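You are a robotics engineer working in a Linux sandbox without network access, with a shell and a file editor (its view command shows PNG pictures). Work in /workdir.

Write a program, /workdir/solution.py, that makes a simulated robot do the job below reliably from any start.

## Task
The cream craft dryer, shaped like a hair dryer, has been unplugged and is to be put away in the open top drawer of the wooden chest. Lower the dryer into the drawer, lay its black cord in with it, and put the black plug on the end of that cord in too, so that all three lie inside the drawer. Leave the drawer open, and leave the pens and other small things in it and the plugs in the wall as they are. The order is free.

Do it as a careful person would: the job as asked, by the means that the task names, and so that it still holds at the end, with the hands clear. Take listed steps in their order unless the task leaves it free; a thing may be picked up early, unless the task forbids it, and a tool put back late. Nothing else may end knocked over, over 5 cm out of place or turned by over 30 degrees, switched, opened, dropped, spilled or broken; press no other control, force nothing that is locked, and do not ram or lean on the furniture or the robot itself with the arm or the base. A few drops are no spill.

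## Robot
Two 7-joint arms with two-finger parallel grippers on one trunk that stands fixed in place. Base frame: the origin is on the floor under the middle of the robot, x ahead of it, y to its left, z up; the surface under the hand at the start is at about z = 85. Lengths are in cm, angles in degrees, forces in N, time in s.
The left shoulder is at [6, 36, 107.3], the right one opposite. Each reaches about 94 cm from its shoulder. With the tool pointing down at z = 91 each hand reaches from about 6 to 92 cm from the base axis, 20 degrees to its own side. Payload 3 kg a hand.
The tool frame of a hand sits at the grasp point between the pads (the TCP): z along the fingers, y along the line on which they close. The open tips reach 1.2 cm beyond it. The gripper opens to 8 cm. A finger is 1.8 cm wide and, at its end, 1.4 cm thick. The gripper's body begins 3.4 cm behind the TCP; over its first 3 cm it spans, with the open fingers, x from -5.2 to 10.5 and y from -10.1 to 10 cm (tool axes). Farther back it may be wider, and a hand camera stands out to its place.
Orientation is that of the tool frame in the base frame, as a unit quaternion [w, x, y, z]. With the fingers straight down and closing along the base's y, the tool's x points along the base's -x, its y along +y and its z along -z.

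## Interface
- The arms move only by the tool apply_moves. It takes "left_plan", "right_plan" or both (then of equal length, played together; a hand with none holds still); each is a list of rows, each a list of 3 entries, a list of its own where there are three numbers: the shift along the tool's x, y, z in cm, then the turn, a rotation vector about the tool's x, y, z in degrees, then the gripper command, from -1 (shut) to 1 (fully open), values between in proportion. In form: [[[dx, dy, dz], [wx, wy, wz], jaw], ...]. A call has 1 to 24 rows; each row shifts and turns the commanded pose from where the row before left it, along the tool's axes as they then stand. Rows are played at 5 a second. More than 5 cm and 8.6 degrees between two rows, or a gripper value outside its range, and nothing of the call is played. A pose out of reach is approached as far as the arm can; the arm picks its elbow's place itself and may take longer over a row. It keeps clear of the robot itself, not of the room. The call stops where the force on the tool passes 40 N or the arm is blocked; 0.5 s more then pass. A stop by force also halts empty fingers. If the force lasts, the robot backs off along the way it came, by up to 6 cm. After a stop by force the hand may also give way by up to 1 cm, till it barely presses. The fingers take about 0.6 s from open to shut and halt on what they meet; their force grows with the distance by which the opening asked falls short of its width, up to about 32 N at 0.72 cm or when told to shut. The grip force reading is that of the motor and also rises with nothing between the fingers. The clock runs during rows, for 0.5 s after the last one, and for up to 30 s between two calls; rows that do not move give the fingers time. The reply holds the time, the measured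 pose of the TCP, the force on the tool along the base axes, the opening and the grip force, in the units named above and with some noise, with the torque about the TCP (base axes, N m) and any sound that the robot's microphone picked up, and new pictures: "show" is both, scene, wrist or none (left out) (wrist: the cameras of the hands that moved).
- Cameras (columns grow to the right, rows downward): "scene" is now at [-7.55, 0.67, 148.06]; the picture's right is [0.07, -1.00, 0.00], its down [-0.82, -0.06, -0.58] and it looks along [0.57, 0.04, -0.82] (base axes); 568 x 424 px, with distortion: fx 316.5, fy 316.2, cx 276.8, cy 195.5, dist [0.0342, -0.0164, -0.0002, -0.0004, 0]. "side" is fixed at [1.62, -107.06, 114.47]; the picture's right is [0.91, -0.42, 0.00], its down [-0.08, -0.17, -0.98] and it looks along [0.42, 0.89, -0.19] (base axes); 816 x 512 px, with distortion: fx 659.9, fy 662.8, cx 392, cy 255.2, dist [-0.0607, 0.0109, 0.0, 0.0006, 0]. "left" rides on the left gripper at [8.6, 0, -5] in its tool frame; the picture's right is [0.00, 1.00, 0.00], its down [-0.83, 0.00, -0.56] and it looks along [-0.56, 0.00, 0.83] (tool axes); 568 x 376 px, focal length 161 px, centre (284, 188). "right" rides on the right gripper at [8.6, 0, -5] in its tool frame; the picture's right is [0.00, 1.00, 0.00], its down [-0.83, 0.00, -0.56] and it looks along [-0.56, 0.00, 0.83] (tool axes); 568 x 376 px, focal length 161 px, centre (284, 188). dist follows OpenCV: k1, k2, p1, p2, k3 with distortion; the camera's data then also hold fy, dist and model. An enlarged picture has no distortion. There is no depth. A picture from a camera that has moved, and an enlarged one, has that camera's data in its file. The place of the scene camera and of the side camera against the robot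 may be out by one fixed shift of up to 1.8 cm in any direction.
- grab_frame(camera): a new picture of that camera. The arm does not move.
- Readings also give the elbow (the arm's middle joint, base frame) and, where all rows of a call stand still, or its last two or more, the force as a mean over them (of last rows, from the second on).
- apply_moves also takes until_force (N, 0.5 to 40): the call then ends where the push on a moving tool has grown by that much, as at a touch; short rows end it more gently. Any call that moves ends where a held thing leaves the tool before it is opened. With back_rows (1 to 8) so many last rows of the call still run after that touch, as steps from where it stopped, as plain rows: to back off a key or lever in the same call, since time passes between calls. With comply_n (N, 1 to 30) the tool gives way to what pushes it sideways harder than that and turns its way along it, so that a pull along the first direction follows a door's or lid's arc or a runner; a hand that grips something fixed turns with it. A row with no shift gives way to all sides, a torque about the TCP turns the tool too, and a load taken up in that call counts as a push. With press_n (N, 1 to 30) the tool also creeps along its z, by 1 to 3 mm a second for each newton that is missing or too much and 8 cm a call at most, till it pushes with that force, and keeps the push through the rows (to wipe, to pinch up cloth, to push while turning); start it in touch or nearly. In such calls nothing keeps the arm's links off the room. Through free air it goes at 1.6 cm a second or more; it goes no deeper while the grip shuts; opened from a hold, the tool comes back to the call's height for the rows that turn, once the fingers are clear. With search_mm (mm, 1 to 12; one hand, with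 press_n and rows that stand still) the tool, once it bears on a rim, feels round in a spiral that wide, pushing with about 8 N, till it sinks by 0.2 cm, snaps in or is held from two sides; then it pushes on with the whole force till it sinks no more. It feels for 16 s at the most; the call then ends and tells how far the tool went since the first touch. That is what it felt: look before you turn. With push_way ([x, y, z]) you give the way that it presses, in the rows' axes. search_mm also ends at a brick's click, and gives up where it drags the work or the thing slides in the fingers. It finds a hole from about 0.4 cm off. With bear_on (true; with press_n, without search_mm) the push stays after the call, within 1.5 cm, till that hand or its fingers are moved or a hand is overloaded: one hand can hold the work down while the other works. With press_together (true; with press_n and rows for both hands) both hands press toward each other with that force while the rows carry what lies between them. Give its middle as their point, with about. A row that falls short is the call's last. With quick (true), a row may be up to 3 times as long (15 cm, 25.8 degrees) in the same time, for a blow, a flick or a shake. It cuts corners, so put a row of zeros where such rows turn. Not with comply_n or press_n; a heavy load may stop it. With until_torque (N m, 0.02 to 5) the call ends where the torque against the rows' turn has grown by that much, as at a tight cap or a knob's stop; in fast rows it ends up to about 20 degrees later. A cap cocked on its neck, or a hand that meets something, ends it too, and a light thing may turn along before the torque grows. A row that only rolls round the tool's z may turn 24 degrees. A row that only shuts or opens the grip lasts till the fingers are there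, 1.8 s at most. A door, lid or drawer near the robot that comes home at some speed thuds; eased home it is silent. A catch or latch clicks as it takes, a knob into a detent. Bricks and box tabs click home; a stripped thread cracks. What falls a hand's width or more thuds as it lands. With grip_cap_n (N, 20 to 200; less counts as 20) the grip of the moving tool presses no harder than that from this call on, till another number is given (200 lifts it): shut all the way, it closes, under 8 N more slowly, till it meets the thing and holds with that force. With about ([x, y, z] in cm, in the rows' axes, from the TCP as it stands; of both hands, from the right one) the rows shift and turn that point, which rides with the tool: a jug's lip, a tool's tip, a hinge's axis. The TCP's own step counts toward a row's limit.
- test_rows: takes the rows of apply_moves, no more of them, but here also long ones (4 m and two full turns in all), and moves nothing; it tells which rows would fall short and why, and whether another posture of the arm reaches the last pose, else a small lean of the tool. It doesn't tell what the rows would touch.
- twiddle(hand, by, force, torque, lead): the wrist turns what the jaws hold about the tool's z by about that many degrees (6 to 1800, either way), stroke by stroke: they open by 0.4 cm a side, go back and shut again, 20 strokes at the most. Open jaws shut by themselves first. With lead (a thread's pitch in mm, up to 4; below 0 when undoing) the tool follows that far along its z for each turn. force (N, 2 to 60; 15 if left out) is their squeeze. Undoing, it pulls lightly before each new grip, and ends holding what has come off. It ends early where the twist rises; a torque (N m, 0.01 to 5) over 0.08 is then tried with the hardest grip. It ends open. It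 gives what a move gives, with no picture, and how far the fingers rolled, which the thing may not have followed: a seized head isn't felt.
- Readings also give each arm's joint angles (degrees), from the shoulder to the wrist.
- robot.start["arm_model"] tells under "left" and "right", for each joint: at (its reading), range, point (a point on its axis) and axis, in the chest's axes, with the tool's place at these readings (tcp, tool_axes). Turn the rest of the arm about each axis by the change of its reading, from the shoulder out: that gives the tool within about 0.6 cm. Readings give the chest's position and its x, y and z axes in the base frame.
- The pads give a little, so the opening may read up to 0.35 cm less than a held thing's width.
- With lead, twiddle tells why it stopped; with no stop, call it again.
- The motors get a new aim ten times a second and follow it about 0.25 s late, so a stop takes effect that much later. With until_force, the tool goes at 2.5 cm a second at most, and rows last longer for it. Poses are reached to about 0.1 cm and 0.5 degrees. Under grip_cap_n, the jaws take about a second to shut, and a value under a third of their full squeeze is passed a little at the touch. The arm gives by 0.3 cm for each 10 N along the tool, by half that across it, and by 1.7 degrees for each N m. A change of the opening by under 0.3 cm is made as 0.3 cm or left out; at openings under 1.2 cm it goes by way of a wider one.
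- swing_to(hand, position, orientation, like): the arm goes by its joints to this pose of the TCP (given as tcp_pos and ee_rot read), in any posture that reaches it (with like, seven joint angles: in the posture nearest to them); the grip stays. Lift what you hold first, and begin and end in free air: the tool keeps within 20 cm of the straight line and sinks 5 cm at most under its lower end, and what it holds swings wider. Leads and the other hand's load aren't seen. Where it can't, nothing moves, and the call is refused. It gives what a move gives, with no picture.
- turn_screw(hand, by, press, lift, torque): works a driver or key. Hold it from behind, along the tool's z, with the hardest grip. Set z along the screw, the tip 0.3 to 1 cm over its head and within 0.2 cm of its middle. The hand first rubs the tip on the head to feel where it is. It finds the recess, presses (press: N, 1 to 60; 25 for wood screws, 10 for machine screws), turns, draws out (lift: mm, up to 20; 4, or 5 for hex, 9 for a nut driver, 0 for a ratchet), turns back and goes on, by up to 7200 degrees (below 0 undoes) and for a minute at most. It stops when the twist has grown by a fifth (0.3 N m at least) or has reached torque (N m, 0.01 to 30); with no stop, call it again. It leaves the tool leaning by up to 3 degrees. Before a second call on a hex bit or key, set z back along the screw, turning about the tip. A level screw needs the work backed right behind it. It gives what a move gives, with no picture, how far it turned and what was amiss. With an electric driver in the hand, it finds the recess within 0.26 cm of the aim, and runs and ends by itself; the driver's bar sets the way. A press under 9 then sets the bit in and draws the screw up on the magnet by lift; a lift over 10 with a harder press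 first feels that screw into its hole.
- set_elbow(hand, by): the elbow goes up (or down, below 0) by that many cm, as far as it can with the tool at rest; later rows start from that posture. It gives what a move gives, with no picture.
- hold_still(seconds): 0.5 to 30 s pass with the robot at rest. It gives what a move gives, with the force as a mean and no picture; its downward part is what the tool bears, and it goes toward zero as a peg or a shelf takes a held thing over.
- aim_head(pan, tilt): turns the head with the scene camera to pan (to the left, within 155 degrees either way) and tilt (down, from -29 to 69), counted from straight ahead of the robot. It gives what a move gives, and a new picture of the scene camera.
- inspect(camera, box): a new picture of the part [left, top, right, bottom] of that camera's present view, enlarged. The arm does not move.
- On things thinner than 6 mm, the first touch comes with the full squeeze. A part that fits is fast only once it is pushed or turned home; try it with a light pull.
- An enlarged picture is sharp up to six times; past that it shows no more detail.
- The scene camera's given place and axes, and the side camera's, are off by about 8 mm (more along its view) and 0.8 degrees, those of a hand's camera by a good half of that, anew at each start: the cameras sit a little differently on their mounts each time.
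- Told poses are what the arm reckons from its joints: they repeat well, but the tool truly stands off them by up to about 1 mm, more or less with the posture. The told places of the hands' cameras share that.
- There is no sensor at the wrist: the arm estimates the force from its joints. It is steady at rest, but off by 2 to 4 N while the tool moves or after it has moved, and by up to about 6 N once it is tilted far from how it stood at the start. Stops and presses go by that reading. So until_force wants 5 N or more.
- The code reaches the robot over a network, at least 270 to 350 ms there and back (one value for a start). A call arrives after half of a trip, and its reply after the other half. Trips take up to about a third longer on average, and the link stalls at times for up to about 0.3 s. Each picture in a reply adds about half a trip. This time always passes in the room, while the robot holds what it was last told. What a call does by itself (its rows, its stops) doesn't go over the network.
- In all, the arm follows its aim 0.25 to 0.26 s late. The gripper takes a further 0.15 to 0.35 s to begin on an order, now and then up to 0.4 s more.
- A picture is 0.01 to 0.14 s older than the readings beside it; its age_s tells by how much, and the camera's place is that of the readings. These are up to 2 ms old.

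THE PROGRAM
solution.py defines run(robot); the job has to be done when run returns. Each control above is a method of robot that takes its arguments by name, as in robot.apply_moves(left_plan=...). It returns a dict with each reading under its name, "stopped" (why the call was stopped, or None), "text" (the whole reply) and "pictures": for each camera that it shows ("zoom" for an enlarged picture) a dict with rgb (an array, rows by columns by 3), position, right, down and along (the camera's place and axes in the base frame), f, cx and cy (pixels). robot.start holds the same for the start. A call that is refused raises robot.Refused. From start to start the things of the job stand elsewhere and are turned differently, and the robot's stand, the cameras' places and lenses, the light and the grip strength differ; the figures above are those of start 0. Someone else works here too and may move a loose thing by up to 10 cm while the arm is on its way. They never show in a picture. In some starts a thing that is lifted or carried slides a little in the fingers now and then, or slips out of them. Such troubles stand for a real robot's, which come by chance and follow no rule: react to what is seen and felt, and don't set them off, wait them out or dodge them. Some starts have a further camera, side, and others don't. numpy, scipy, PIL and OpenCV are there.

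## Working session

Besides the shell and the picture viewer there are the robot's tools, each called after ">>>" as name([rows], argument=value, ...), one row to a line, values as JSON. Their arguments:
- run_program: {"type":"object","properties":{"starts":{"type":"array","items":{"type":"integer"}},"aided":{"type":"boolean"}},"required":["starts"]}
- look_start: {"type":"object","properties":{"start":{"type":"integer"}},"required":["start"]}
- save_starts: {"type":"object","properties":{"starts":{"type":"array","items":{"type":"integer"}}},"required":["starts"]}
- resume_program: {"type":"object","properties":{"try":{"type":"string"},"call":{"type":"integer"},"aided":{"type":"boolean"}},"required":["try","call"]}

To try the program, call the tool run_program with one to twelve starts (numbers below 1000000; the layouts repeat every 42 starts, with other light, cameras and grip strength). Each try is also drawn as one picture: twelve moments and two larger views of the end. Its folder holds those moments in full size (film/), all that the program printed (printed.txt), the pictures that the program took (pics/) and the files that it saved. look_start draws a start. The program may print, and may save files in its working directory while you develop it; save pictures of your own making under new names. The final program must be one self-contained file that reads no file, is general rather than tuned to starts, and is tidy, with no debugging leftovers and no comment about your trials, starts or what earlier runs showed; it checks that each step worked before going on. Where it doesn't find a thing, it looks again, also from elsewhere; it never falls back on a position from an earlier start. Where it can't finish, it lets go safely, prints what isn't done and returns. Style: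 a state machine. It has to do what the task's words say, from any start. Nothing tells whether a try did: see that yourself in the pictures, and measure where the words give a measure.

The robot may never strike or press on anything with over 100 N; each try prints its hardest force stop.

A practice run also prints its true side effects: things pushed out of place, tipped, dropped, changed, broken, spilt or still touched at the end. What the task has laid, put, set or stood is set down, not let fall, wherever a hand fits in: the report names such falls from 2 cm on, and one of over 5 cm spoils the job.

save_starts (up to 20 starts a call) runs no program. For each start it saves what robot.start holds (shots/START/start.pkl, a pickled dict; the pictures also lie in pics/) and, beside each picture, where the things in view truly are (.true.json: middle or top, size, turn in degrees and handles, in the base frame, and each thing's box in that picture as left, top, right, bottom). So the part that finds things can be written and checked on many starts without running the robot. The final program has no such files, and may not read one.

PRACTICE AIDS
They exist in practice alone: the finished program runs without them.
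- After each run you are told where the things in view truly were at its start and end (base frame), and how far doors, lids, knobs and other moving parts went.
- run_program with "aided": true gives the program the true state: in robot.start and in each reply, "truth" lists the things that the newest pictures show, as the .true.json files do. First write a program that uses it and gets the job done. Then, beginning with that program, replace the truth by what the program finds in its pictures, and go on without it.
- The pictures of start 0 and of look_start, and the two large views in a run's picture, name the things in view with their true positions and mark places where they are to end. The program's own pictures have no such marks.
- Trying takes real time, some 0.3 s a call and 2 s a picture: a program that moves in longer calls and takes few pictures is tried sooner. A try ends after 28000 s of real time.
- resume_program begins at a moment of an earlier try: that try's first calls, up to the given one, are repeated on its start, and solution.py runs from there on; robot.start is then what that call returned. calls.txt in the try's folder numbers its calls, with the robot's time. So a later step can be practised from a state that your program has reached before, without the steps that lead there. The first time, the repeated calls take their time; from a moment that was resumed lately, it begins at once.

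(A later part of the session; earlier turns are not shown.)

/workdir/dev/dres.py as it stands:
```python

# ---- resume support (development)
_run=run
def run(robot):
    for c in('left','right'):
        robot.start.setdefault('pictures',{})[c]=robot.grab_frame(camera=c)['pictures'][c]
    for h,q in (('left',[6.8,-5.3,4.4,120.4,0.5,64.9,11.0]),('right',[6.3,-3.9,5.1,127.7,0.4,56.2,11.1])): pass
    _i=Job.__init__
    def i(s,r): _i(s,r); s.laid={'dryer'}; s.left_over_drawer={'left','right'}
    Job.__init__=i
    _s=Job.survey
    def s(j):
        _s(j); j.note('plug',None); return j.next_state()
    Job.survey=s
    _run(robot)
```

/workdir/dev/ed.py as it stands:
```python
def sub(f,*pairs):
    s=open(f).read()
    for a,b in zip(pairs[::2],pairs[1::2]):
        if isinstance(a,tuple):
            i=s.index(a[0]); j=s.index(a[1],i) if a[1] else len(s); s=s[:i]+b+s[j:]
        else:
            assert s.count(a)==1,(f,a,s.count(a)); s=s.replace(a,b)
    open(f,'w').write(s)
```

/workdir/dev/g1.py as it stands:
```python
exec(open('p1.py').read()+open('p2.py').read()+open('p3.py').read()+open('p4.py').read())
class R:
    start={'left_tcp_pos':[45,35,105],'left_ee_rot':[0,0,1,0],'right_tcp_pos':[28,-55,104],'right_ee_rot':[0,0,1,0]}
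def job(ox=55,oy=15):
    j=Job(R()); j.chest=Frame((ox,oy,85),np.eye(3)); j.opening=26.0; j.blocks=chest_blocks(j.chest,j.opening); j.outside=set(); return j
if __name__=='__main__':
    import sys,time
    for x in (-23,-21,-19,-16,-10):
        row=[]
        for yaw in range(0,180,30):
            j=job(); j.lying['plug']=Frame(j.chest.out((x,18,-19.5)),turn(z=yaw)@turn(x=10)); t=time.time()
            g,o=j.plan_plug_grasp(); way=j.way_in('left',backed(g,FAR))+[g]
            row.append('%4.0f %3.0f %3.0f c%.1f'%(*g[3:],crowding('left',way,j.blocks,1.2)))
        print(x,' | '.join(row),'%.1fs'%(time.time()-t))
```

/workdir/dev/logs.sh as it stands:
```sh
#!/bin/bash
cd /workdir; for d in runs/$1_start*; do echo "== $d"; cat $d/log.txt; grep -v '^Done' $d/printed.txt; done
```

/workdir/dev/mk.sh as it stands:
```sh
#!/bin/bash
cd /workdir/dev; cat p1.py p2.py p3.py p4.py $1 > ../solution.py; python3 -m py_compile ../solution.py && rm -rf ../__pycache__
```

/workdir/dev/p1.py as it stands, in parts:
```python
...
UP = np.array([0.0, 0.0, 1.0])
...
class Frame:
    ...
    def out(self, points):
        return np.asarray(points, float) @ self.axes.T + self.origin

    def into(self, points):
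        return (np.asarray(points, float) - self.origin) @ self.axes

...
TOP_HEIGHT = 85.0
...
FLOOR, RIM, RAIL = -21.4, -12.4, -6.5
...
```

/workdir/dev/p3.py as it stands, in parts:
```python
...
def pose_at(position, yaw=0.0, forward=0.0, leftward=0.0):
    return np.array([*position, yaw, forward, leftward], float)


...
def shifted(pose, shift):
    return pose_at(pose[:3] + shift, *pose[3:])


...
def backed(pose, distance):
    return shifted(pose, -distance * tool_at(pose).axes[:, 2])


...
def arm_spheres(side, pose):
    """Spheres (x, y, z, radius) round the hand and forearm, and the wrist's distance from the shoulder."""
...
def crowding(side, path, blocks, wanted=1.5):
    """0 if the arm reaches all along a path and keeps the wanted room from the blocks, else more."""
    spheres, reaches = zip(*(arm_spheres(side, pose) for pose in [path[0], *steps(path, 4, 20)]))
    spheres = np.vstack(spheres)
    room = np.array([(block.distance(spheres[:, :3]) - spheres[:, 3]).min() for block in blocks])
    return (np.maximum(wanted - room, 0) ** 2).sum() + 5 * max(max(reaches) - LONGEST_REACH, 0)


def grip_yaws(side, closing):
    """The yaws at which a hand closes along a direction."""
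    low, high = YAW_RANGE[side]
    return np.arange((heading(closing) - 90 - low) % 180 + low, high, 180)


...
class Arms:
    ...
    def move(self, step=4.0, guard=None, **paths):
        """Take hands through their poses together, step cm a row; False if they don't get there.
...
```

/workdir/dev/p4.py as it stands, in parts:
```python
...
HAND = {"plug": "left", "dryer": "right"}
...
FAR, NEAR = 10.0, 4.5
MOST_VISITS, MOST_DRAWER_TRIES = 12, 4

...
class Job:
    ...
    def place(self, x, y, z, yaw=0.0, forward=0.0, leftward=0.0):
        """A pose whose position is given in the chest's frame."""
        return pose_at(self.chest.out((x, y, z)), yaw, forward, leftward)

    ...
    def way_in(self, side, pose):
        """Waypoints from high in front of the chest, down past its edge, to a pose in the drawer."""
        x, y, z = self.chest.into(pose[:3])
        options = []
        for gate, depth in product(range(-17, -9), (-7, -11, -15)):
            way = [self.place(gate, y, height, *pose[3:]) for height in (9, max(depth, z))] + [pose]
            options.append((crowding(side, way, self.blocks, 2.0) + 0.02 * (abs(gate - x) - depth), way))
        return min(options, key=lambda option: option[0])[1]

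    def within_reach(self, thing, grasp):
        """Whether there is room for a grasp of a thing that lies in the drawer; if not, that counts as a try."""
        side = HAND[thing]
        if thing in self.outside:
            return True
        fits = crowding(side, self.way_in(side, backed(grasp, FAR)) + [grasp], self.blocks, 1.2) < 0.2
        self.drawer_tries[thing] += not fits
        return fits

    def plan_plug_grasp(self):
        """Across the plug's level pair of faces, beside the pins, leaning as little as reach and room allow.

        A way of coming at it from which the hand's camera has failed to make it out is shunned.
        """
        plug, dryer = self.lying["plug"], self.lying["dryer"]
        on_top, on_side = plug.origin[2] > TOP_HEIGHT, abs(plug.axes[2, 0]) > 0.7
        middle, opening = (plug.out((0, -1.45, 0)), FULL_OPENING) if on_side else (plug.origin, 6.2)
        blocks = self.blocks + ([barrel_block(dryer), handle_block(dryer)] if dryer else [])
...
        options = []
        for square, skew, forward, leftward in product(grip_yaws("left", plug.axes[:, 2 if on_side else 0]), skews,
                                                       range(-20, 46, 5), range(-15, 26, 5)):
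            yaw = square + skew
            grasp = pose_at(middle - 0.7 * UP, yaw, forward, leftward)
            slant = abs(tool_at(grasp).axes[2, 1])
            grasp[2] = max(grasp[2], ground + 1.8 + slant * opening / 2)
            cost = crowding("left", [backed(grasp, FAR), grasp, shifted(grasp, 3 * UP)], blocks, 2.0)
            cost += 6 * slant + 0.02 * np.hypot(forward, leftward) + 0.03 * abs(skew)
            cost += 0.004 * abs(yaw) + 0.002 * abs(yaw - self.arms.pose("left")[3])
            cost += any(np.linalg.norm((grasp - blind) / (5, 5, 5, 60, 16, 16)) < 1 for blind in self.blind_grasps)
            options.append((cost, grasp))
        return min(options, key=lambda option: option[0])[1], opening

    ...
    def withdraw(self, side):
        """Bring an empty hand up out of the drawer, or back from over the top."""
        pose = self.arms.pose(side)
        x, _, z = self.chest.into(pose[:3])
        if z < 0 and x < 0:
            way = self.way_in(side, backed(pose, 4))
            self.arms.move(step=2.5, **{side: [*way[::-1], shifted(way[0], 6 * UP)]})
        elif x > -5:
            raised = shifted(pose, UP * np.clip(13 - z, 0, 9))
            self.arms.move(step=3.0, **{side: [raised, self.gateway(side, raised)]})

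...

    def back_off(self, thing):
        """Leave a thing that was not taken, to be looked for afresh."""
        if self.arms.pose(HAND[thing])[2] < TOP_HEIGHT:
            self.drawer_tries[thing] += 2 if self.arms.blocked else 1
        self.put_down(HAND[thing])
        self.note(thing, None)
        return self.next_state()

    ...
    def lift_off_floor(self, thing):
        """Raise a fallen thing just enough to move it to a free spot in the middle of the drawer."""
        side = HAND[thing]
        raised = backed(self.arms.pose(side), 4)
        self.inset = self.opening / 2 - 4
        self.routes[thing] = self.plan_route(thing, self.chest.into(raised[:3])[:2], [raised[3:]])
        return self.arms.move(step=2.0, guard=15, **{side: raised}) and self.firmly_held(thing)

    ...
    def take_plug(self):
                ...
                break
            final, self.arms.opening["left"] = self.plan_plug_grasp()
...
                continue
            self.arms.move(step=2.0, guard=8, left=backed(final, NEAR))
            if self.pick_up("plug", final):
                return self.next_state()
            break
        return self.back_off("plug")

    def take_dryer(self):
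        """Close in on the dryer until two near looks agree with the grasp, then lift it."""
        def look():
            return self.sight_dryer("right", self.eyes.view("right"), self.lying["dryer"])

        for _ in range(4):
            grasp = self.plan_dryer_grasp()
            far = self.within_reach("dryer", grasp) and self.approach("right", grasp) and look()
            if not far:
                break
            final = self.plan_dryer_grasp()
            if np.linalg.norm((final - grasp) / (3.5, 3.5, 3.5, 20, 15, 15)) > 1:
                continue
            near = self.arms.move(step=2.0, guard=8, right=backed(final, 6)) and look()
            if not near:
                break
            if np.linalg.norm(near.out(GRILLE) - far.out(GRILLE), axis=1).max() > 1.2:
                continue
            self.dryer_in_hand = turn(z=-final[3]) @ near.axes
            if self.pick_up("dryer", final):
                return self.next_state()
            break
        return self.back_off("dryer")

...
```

```bash
cd /workdir/dev; sed -n 50,72p ../runs/054_start0/calls.txt | paste - - - -; python3 - <<'E'
from g1 import *
j=job(55,10); g=pose_at(j.chest.out((-1.4,3.1,-17.9)),-48,45,-10)
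w=j.way_in('left',backed(g,FAR))
for p in w+[g]: print((p[:3]-j.chest.origin).round(1),p[3:],round(crowding('left',[p],j.blocks,1.2),2), round(arm_spheres('left',p)[1],1))
E
```

```text
50 116.9 s inspect	51 119.3 s apply_moves	52 119.7 s grab_frame	53 125.2 s apply_moves
54 128.2 s apply_moves	55 129.3 s swing_to	56 131.5 s swing_to	57 137.1 s apply_moves
58 140.4 s apply_moves	59 140.8 s grab_frame	60 141.4 s inspect	61 146.8 s apply_moves
62 147.8 s swing_to	63 149.0 s swing_to	64 153.6 s apply_moves	65 156.8 s apply_moves
66 157.2 s grab_frame	67 157.9 s inspect	68 163.3 s apply_moves	69 164.8 s swing_to
70 166.1 s swing_to	71 169.1 s apply_moves	72 172.2 s apply_moves	
[-10.    4.7   9. ] [-48.  45. -10.] 0.0 26.5
[-10.    4.7  -7. ] [-48.  45. -10.] 0.0 33.2
[ -8.4   4.7 -11. ] [-48.  45. -10.] 0.0 36.5
[ -1.4   3.1 -17.9] [-48.  45. -10.] 0.0 46.0
```

View /workdir/runs/054_start0/film.png

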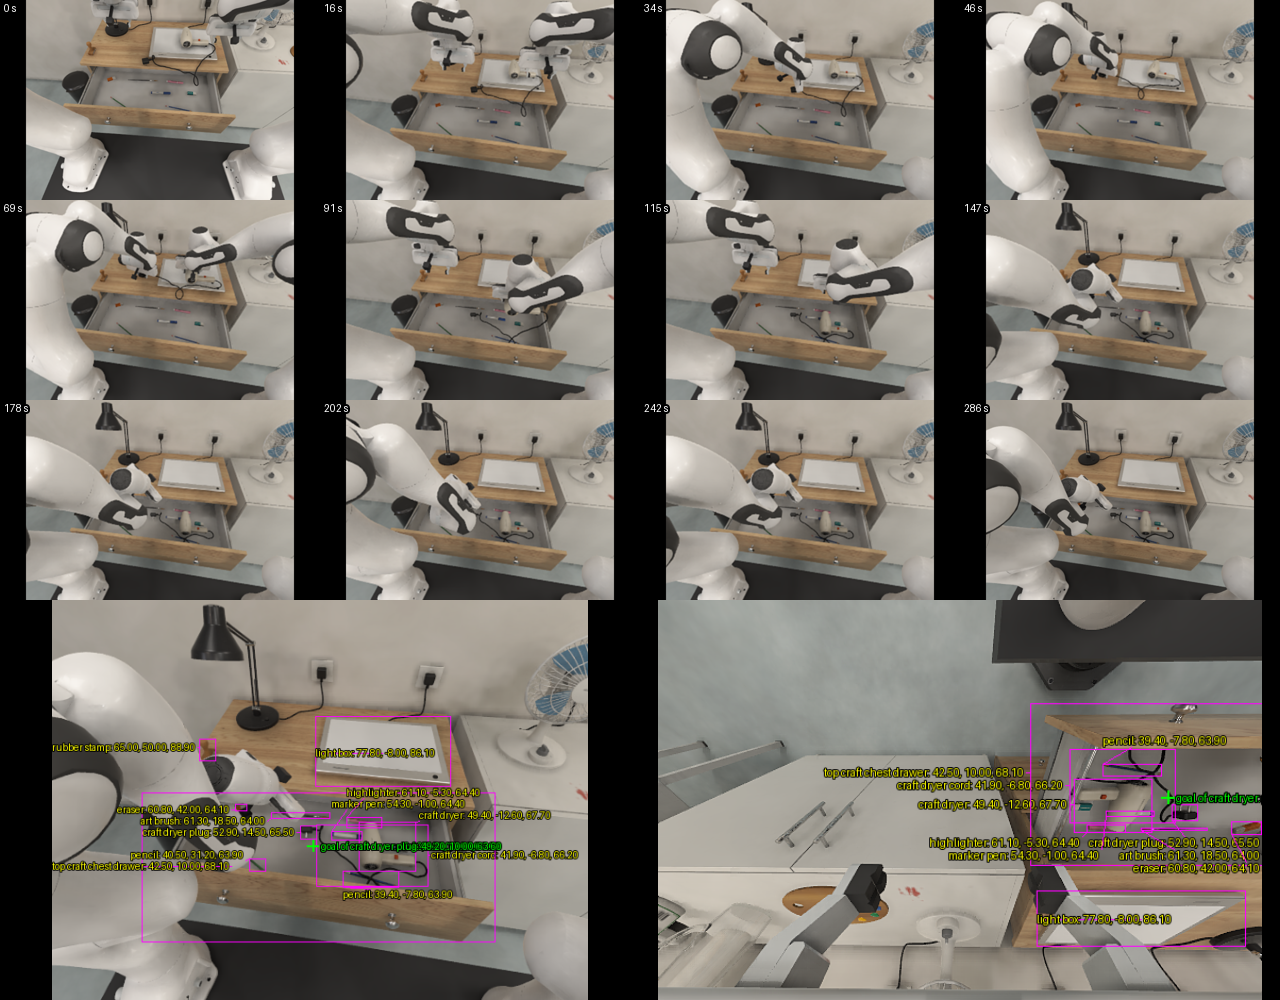

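```bash
cd /workdir/dev; python3 - <<'E'
from ed import sub
sub('p4.py',
'''        """Whether there is room for a grasp of a thing that lies in the drawer; if not, that counts as a try."""
        side = HAND[thing]
        if thing in self.outside:
            return True
        fits = crowding(side, self.way_in(side, backed(grasp, FAR)) + [grasp], self.blocks, 1.2) < 0.2
        self.drawer_tries[thing] += not fits
        return fits
''','''        """Whether a thing is to be taken with a grasp; in the drawer, only if the hand fits in."""
        side = HAND[thing]
        if thing in self.outside:
            return True
        return crowding(side, self.way_in(side, backed(grasp, FAR)) + [grasp], self.blocks, 1.2) < 0.2
''',
'''        ground, skews = (TOP_HEIGHT, (0,)) if on_top else (TOP_HEIGHT + FLOOR, (0, -18, 18, -34, 34))
''','''        ground = TOP_HEIGHT if on_top else TOP_HEIGHT + FLOOR
        skews, most_lean = ((0,), 45) if on_top else ((0, -18, 18, -34, 34), 25)
''',
'''range(-20, 46, 5), range(-15, 26, 5)''','''range(-20, most_lean + 1, 5), range(-15, 26, 5)''',
'''        options = []
        for yaw, forward, leftward in product(grip_yaws("right", (-along[1], along[0])),
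                                              range(-6, 44, 4), range(-16, 17, 4)):
''','''        most_lean = 42 if dryer.origin[2] > TOP_HEIGHT else 26
        options = []
        for yaw, forward, leftward in product(grip_yaws("right", (-along[1], along[0])),
                                              range(-6, most_lean + 1, 4), range(-16, 17, 4)):
''',
'''    def back_off(self, thing):
        """Leave a thing that was not taken, to be looked for afresh."""
        if self.arms.pose(HAND[thing])[2] < TOP_HEIGHT:
''','''    def back_off(self, thing, grasp):
        """Leave a thing that was not taken with a grasp, to be looked for afresh."""
        if grasp[2] < TOP_HEIGHT:
''',
'''self.back_off("plug")''','''self.back_off("plug", grasp)''',
'''self.back_off("dryer")''','''self.back_off("dryer", grasp)''',
'''MOST_DRAWER_TRIES = 12, 4''','''MOST_DRAWER_TRIES = 12, 3''',
'''        """Raise a fallen thing just enough to move it to a free spot in the middle of the drawer."""
        side = HAND[thing]
        raised = backed(self.arms.pose(side), 4)
        self.inset = self.opening / 2 - 4
''','''        """Raise a fallen thing clear of the pens and the cord, to move it to a free spot in the drawer's middle."""
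        side = HAND[thing]
        raised = backed(self.arms.pose(side), 7)
        self.inset = self.opening / 2 - 1
''',
'''        """Bring an empty hand up out of the drawer, or back from over the top."""
        pose = self.arms.pose(side)
        x, _, z = self.chest.into(pose[:3])
        if z < 0 and x < 0:
            way = self.way_in(side, backed(pose, 4))
            self.arms.move(step=2.5, **{side: [*way[::-1], shifted(way[0], 6 * UP)]})
''','''        """Bring an empty hand up out of the drawer, by way of its middle if it snags, or back from over the top."""
        pose = self.arms.pose(side)
        x, y, z = self.chest.into(pose[:3])
        if z < 0 and x < 0:
            way = self.way_in(side, backed(pose, 4))
            if not self.arms.move(step=2.5, guard=15, **{side: [*way[::-1], shifted(way[0], 6 * UP)]}):
                z = self.chest.into(self.arms.pose(side)[:3])[2]
                middle = self.place(-self.opening / 2, y, z, *pose[3:])
                self.arms.move(step=2.0, **{side: [middle, shifted(middle, (15 - z) * UP)]})
''')
E
./mk.sh "dbg.py dres.py"
```

```text
(no output)
```

>>> resume_program(try="054_start1", call=46, aided=true)

```text
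start 1: the program ran to its end; ended at 251 s after 61 calls; force stops 0; side effects: craft dryer plug was let fall 2 cm into its place; picture: runs/055_start1/film.png
truly, at the start (base frame, cm): craft dryer middle [82.5, -5.1, 90.9], turned 0.0 degrees; top craft chest drawer inside top [54.2, 20.0, 63.6], turned -90.0 degrees; craft dryer cord middle [65.6, 4.4, 87.3]; craft dryer plug middle [77.6, 32.4, 86.9], turned 21.0 degrees; light box power button middle [68.8, -14.5, 87.2], slid to -0.0 (shut 0.0, open 0.2); dryer switch middle [78.8, -7.8, 91.5], slid to 0.0 (shut 0.0, open 1.4); light box middle [82.8, 2.0, 86.1], turned -90.0 degrees; desk fan vanes middle [86.1, -49.0, 111.5], turned to 0.0 degrees (shut 0.0, open 180.0); desk fan speed dial middle [83.3, -49.0, 89.7], turned to 0.0 degrees (shut 0.0, open 120.0); desk fan middle [90.3, -49.0, 104.9], turned -90.0 degrees; light box plug middle [108.8, -14.0, 100.0], turned -90.0 degrees; rubber stamp middle [70.0, 60.0, 88.9], turned 0.0 degrees; eraser middle [56.9, -7.1, 64.1], turned -91.0 degrees; light box cord middle [105.0, -9.0, 87.8]
truly, at the end (base frame, cm): craft dryer middle [54.3, -2.8, 67.2], turned 0.0 degrees; top craft chest drawer inside top [54.2, 20.0, 63.6], turned -90.0 degrees; craft dryer cord middle [43.6, 5.7, 66.4]; craft dryer plug middle [47.3, 28.5, 66.2], turned 81.0 degrees
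truly, parts that move: light box power button slides from 0 (shut) to 2 (open) mm: -0 at the start, -0 to -0 on the way, -0 at the end; dryer switch slides from 0 (shut) to 14 (open) mm: 0 at the start, 0 to 0 on the way, 0 at the end; desk fan vanes turns from 0 (shut) to 180 (open) degrees: 0 at the start, 0 to 0 on the way, 0 at the end; desk fan speed dial turns from 0 (shut) to 120 (open) degrees: 0 at the start, 0 to 0 on the way, 0 at the end; top craft chest drawer slides from 0 (shut) to 393 (open) mm: 300 at the start, 300 to 300 on the way, 300 at the end; desk lamp switch slides from 0 (shut) to 2 (open) mm: -0 at the start, -0 to -0 on the way, -0 at the end; middle craft chest drawer slides from 0 (shut) to 393 (open) mm: 0 at the start, 0 to 0 on the way, 0 at the end
Done: the dryer, its cord and its plug lie inside the drawer.
```

>>> resume_program(try="054_start4", call=47, aided=true)

```text
start 4: the program ran to its end; ended at 253 s after 53 calls; force stops 0; side effects: none; picture: runs/056_start4/film.png
truly, at the start (base frame, cm): craft dryer middle [77.5, -5.1, 90.9], turned 0.0 degrees; top craft chest drawer inside top [49.2, 20.0, 63.6], turned -90.0 degrees; craft dryer cord middle [56.4, 3.4, 81.4]; craft dryer plug middle [56.4, 33.6, 86.9], turned -14.0 degrees; light box power button middle [63.8, -14.5, 87.2], slid to -0.0 (shut 0.0, open 0.2); dryer switch middle [73.8, -7.8, 91.5], slid to 0.0 (shut 0.0, open 1.4); light box middle [77.8, 2.0, 86.1], turned -90.0 degrees; desk fan vanes middle [81.1, -49.0, 111.5], turned to 0.0 degrees (shut 0.0, open 180.0); desk fan speed dial middle [78.3, -49.0, 89.7], turned to 0.0 degrees (shut 0.0, open 120.0); light box plug middle [103.8, -14.0, 100.0], turned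 -90.0 degrees; desk fan middle [85.3, -49.0, 104.9], turned -90.0 degrees; light box cord middle [100.0, -9.0, 87.8]; rubber stamp middle [65.0, 60.0, 88.9], turned 0.0 degrees
truly, at the end (base frame, cm): craft dryer middle [49.5, -2.6, 67.2], turned 0.0 degrees; top craft chest drawer inside top [49.2, 20.0, 63.6], turned -90.0 degrees; craft dryer cord middle [41.0, 4.0, 65.8]; craft dryer plug middle [34.8, 27.8, 65.9], turned -170.0 degrees; rubber stamp middle [65.0, 60.0, 88.9], turned 0.0 degrees; pencil middle [40.4, 41.2, 63.9], turned -123.0 degrees
truly, parts that move: light box power button slides from 0 (shut) to 2 (open) mm: -0 at the start, -0 to -0 on the way, -0 at the end; dryer switch slides from 0 (shut) to 14 (open) mm: 0 at the start, 0 to 0 on the way, 0 at the end; desk fan vanes turns from 0 (shut) to 180 (open) degrees: 0 at the start, 0 to 0 on the way, 0 at the end; desk fan speed dial turns from 0 (shut) to 120 (open) degrees: 0 at the start, 0 to 0 on the way, 0 at the end; top craft chest drawer slides from 0 (shut) to 393 (open) mm: 300 at the start, 300 to 300 on the way, 300 at the end; desk lamp switch slides from 0 (shut) to 2 (open) mm: -0 at the start, -0 to -0 on the way, -0 at the end
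Done: the dryer, its cord and its plug lie inside the drawer.
```

>>> resume_program(try="054_start0", call=47, aided=true)

```text
start 0: the program ran to its end; ended at 169 s after 34 calls; force stops 0; side effects: none; picture: runs/057_start0/film.png
truly, at the start (base frame, cm): craft dryer middle [77.5, -15.1, 90.9], turned 0.0 degrees; top craft chest drawer inside top [49.2, 10.0, 63.6], turned -90.0 degrees; craft dryer cord middle [58.2, -11.3, 84.8]; craft dryer plug middle [56.4, 14.1, 87.1], turned 18.0 degrees; light box power button middle [63.8, -24.5, 87.2], slid to -0.0 (shut 0.0, open 0.2); dryer switch middle [73.8, -17.8, 91.5], slid to 0.0 (shut 0.0, open 1.4); light box middle [77.8, -8.0, 86.1], turned -90.0 degrees; rubber stamp middle [65.0, 50.0, 88.9], turned 0.0 degrees; desk lamp middle [80.9, 40.0, 107.8], turned -90.0 degrees; desk lamp switch middle [88.1, 35.3, 87.2], slid to -0.0 (shut 0.0, open 0.2); eraser middle [51.9, -17.1, 64.1], turned -91.0 degrees; desk fan vanes middle [81.1, -59.0, 111.5], turned to 0.0 degrees (shut 0.0, open 180.0); desk fan speed dial middle [78.3, -59.0, 89.7], turned to 0.0 degrees (shut 0.0, open 120.0); desk fan middle [85.3, -59.0, 104.9], turned -90.0 degrees; highlighter middle [61.1, -5.3, 64.4], turned -95.0 degrees
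truly, at the end (base frame, cm): craft dryer middle [49.4, -12.6, 67.7], turned 2.0 degrees; top craft chest drawer inside top [49.2, 10.0, 63.6], turned -90.0 degrees; craft dryer cord middle [41.9, -6.8, 66.2]; craft dryer plug middle [52.9, 14.5, 65.5], turned -8.0 degrees; rubber stamp middle [65.0, 50.0, 88.9], turned 0.0 degrees
truly, parts that move: light box power button slides from 0 (shut) to 2 (open) mm: -0 at the start, -0 to -0 on the way, -0 at the end; dryer switch slides from 0 (shut) to 14 (open) mm: 0 at the start, 0 to 0 on the way, 0 at the end; desk lamp switch slides from 0 (shut) to 2 (open) mm: -0 at the start, -0 to -0 on the way, -0 at the end; desk fan vanes turns from 0 (shut) to 180 (open) degrees: 0 at the start, 0 to 0 on the way, 0 at the end; desk fan speed dial turns from 0 (shut) to 120 (open) degrees: 0 at the start, 0 to 0 on the way, 0 at the end; top craft chest drawer slides from 0 (shut) to 393 (open) mm: 300 at the start, 300 to 300 on the way, 300 at the end; middle craft chest drawer slides from 0 (shut) to 393 (open) mm: 0 at the start, 0 to 0 on the way, 0 at the end
Not done. In the drawer, but not set down by hand: plug
```

```bash
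cd /workdir/dev; for n in 055 056 057; do ./logs.sh $n | cut -c1-300; done
```

```text
== runs/055_start1
  plug (-12.5 21.1 -19.6|17 0 0) off [-0.2 -0.1 -0.6] w 3.57 
  STOP 29 186.5 stopped in row 10 (left hand): the force on the tool changed ('l', [-14.8, 3.7, -14.2], [0.7, -0.8, 4.7], 0.49)
  STOP 31 190.0 stopped in row 2 (left hand): the force on the tool changed  ('l', [-15.1, 2.0, -14.2], [-0.1, -0.5, 4.3], 0.49)
  STOP 33 193.3 stopped in row 2 (left hand): the force on the tool changed  ('l', [-15.1, 0.6, -14.2], [0.3, -0.2, 4.6], 0.49)
  STOP 35 196.8 stopped in row 2 (left hand): the force on the tool changed  ('l', [-15.2, -0.5, -14.2], [1.4, -0.4, 4.8], 0.49)
  rel l (-12.7 12.8 -15.1|15 -0 -0)   pencil0 0.8 10; pencil1 0.8 0;
  d p SURVEY@13 p FIND@16 p p TAKE_P@28 CARRY@28 LOWER@30 LOWER@32 LOWER@34 LOWER@36 LOWER@37 SET_DO@47 p FIND@50 d FIND@52 CHECK@59 t=251
  END pencil0 0.9 10; pencil1 0.8 0; cordtop 71.9 plug (-12.6 8.8 -18.8|) ok
== runs/056_start4
  plug (-13.6 21.9 -19.6|-114 -5 -10) off [-0.4  0.2 -1. ] w 4.18 
  rel l (-14.7 -1.4 -19.5|-114 -5 -10)   marker pen 1.3 1;
  d p SURVEY@13 p FIND@16 p p TAKE_P@28 CARRY@28 LOWER@29 SET_DO@39 p FIND@42 d FIND@44 CHECK@51 t=253
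  END marker pen 1.3 1; cordtop 72.5 plug (-20.4 8.1 -19.1|) ok
== runs/057_start0
  d p SURVEY@13 p FIND@16 TAKE_P@16 p FIND@19 TAKE_P@19 p FIND@22 TAKE_P@22 p FIND@25 CHECK@32 t=169
  END marker pen 6.7 -2; cordtop 69.9 plug (-2.9 4.7 -19.5|) ok
Not done. In the drawer, but not set down by hand: plug
```

```bash
cd /workdir/dev; ./mk.sh; cp ../solution.py clean_v5.py; awk 'length>120{print FILENAME": "FNR": "length}' ../solution.py; diff clean_v4.py clean_v5.py | grep '^>' | cut -c1-125
```

```text
> MOST_VISITS, MOST_DRAWER_TRIES = 12, 3
>         self.blocks, self.routes = [], {}
>         self.close_ups, self.blind_grasps = [], []
>         fallen = set(HAND) - self.laid - self.outside
>         if fallen:
>             print("Not done. In the drawer, but not set down by hand:", ", ".join(sorted(fallen)))
>         if not self.outside and not fallen:
>         fallen = [thing for thing in loose if thing not in self.laid and self.drawer_tries[thing] < MOST_DRAWER_TRIES]
>         return [thing for thing in loose if thing in self.outside] or ([] if self.held() else fallen)
>     def sight_plug(self, camera, view, expected=None):
>         There it is fitted to the hand's first and latest close-ups of it as well, as long as they agree.
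>         kept = [] if expected is None else self.close_ups[:1] + self.close_ups[1:][-2:]
>                     for earlier in [kept, []] if kept else [[]]:
>                             self.close_ups = [] if camera == "scene" else [*earlier, newest]
>         """Whether a thing is to be taken with a grasp; in the drawer, only if the hand fits in."""
>         return crowding(side, self.way_in(side, backed(grasp, FAR)) + [grasp], self.blocks, 1.2) < 0.2
>         ground = TOP_HEIGHT if on_top else TOP_HEIGHT + FLOOR
>         skews, most_lean = ((0,), 45) if on_top else ((0, -18, 18, -34, 34), 25)
>                                                        range(-20, most_lean + 1, 5), range(-15, 26, 5)):
>         most_lean = 42 if dryer.origin[2] > TOP_HEIGHT else 26
>                                               range(-6, most_lean + 1, 4), range(-16, 17, 4)):
>         """Bring an empty hand up out of the drawer, by way of its middle if it snags, or back from over the top."""
>         x, y, z = self.chest.into(pose[:3])
>             if not self.arms.move(step=2.5, guard=15, **{side: [*way[::-1], shifted(way[0], 6 * UP)]}):
>                 z = self.chest.into(self.arms.pose(side)[:3])[2]
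>                 middle = self.place(-self.opening / 2, y, z, *pose[3:])
>                 self.arms.move(step=2.0, **{side: [middle, shifted(middle, (15 - z) * UP)]})
>     def back_off(self, thing, grasp):
>         """Leave a thing that was not taken with a grasp, to be looked for afresh."""
>         if grasp[2] < TOP_HEIGHT:
>         """Raise a fallen thing clear of the pens and the cord, to move it to a free spot in the drawer's middle."""
>         raised = backed(self.arms.pose(side), 7)
>         self.inset = self.opening / 2 - 1
>             plug = self.sight_plug("left", self.eyes.view("left"), before)
>             if len(self.close_ups) < 2 or np.linalg.norm((final - grasp) / (2, 2, 2, 30, 20, 20)) > 1:
>         return self.back_off("plug", grasp)
>         return self.back_off("dryer", grasp)
>         for thing in HAND:
>             self.note(thing, None)
```

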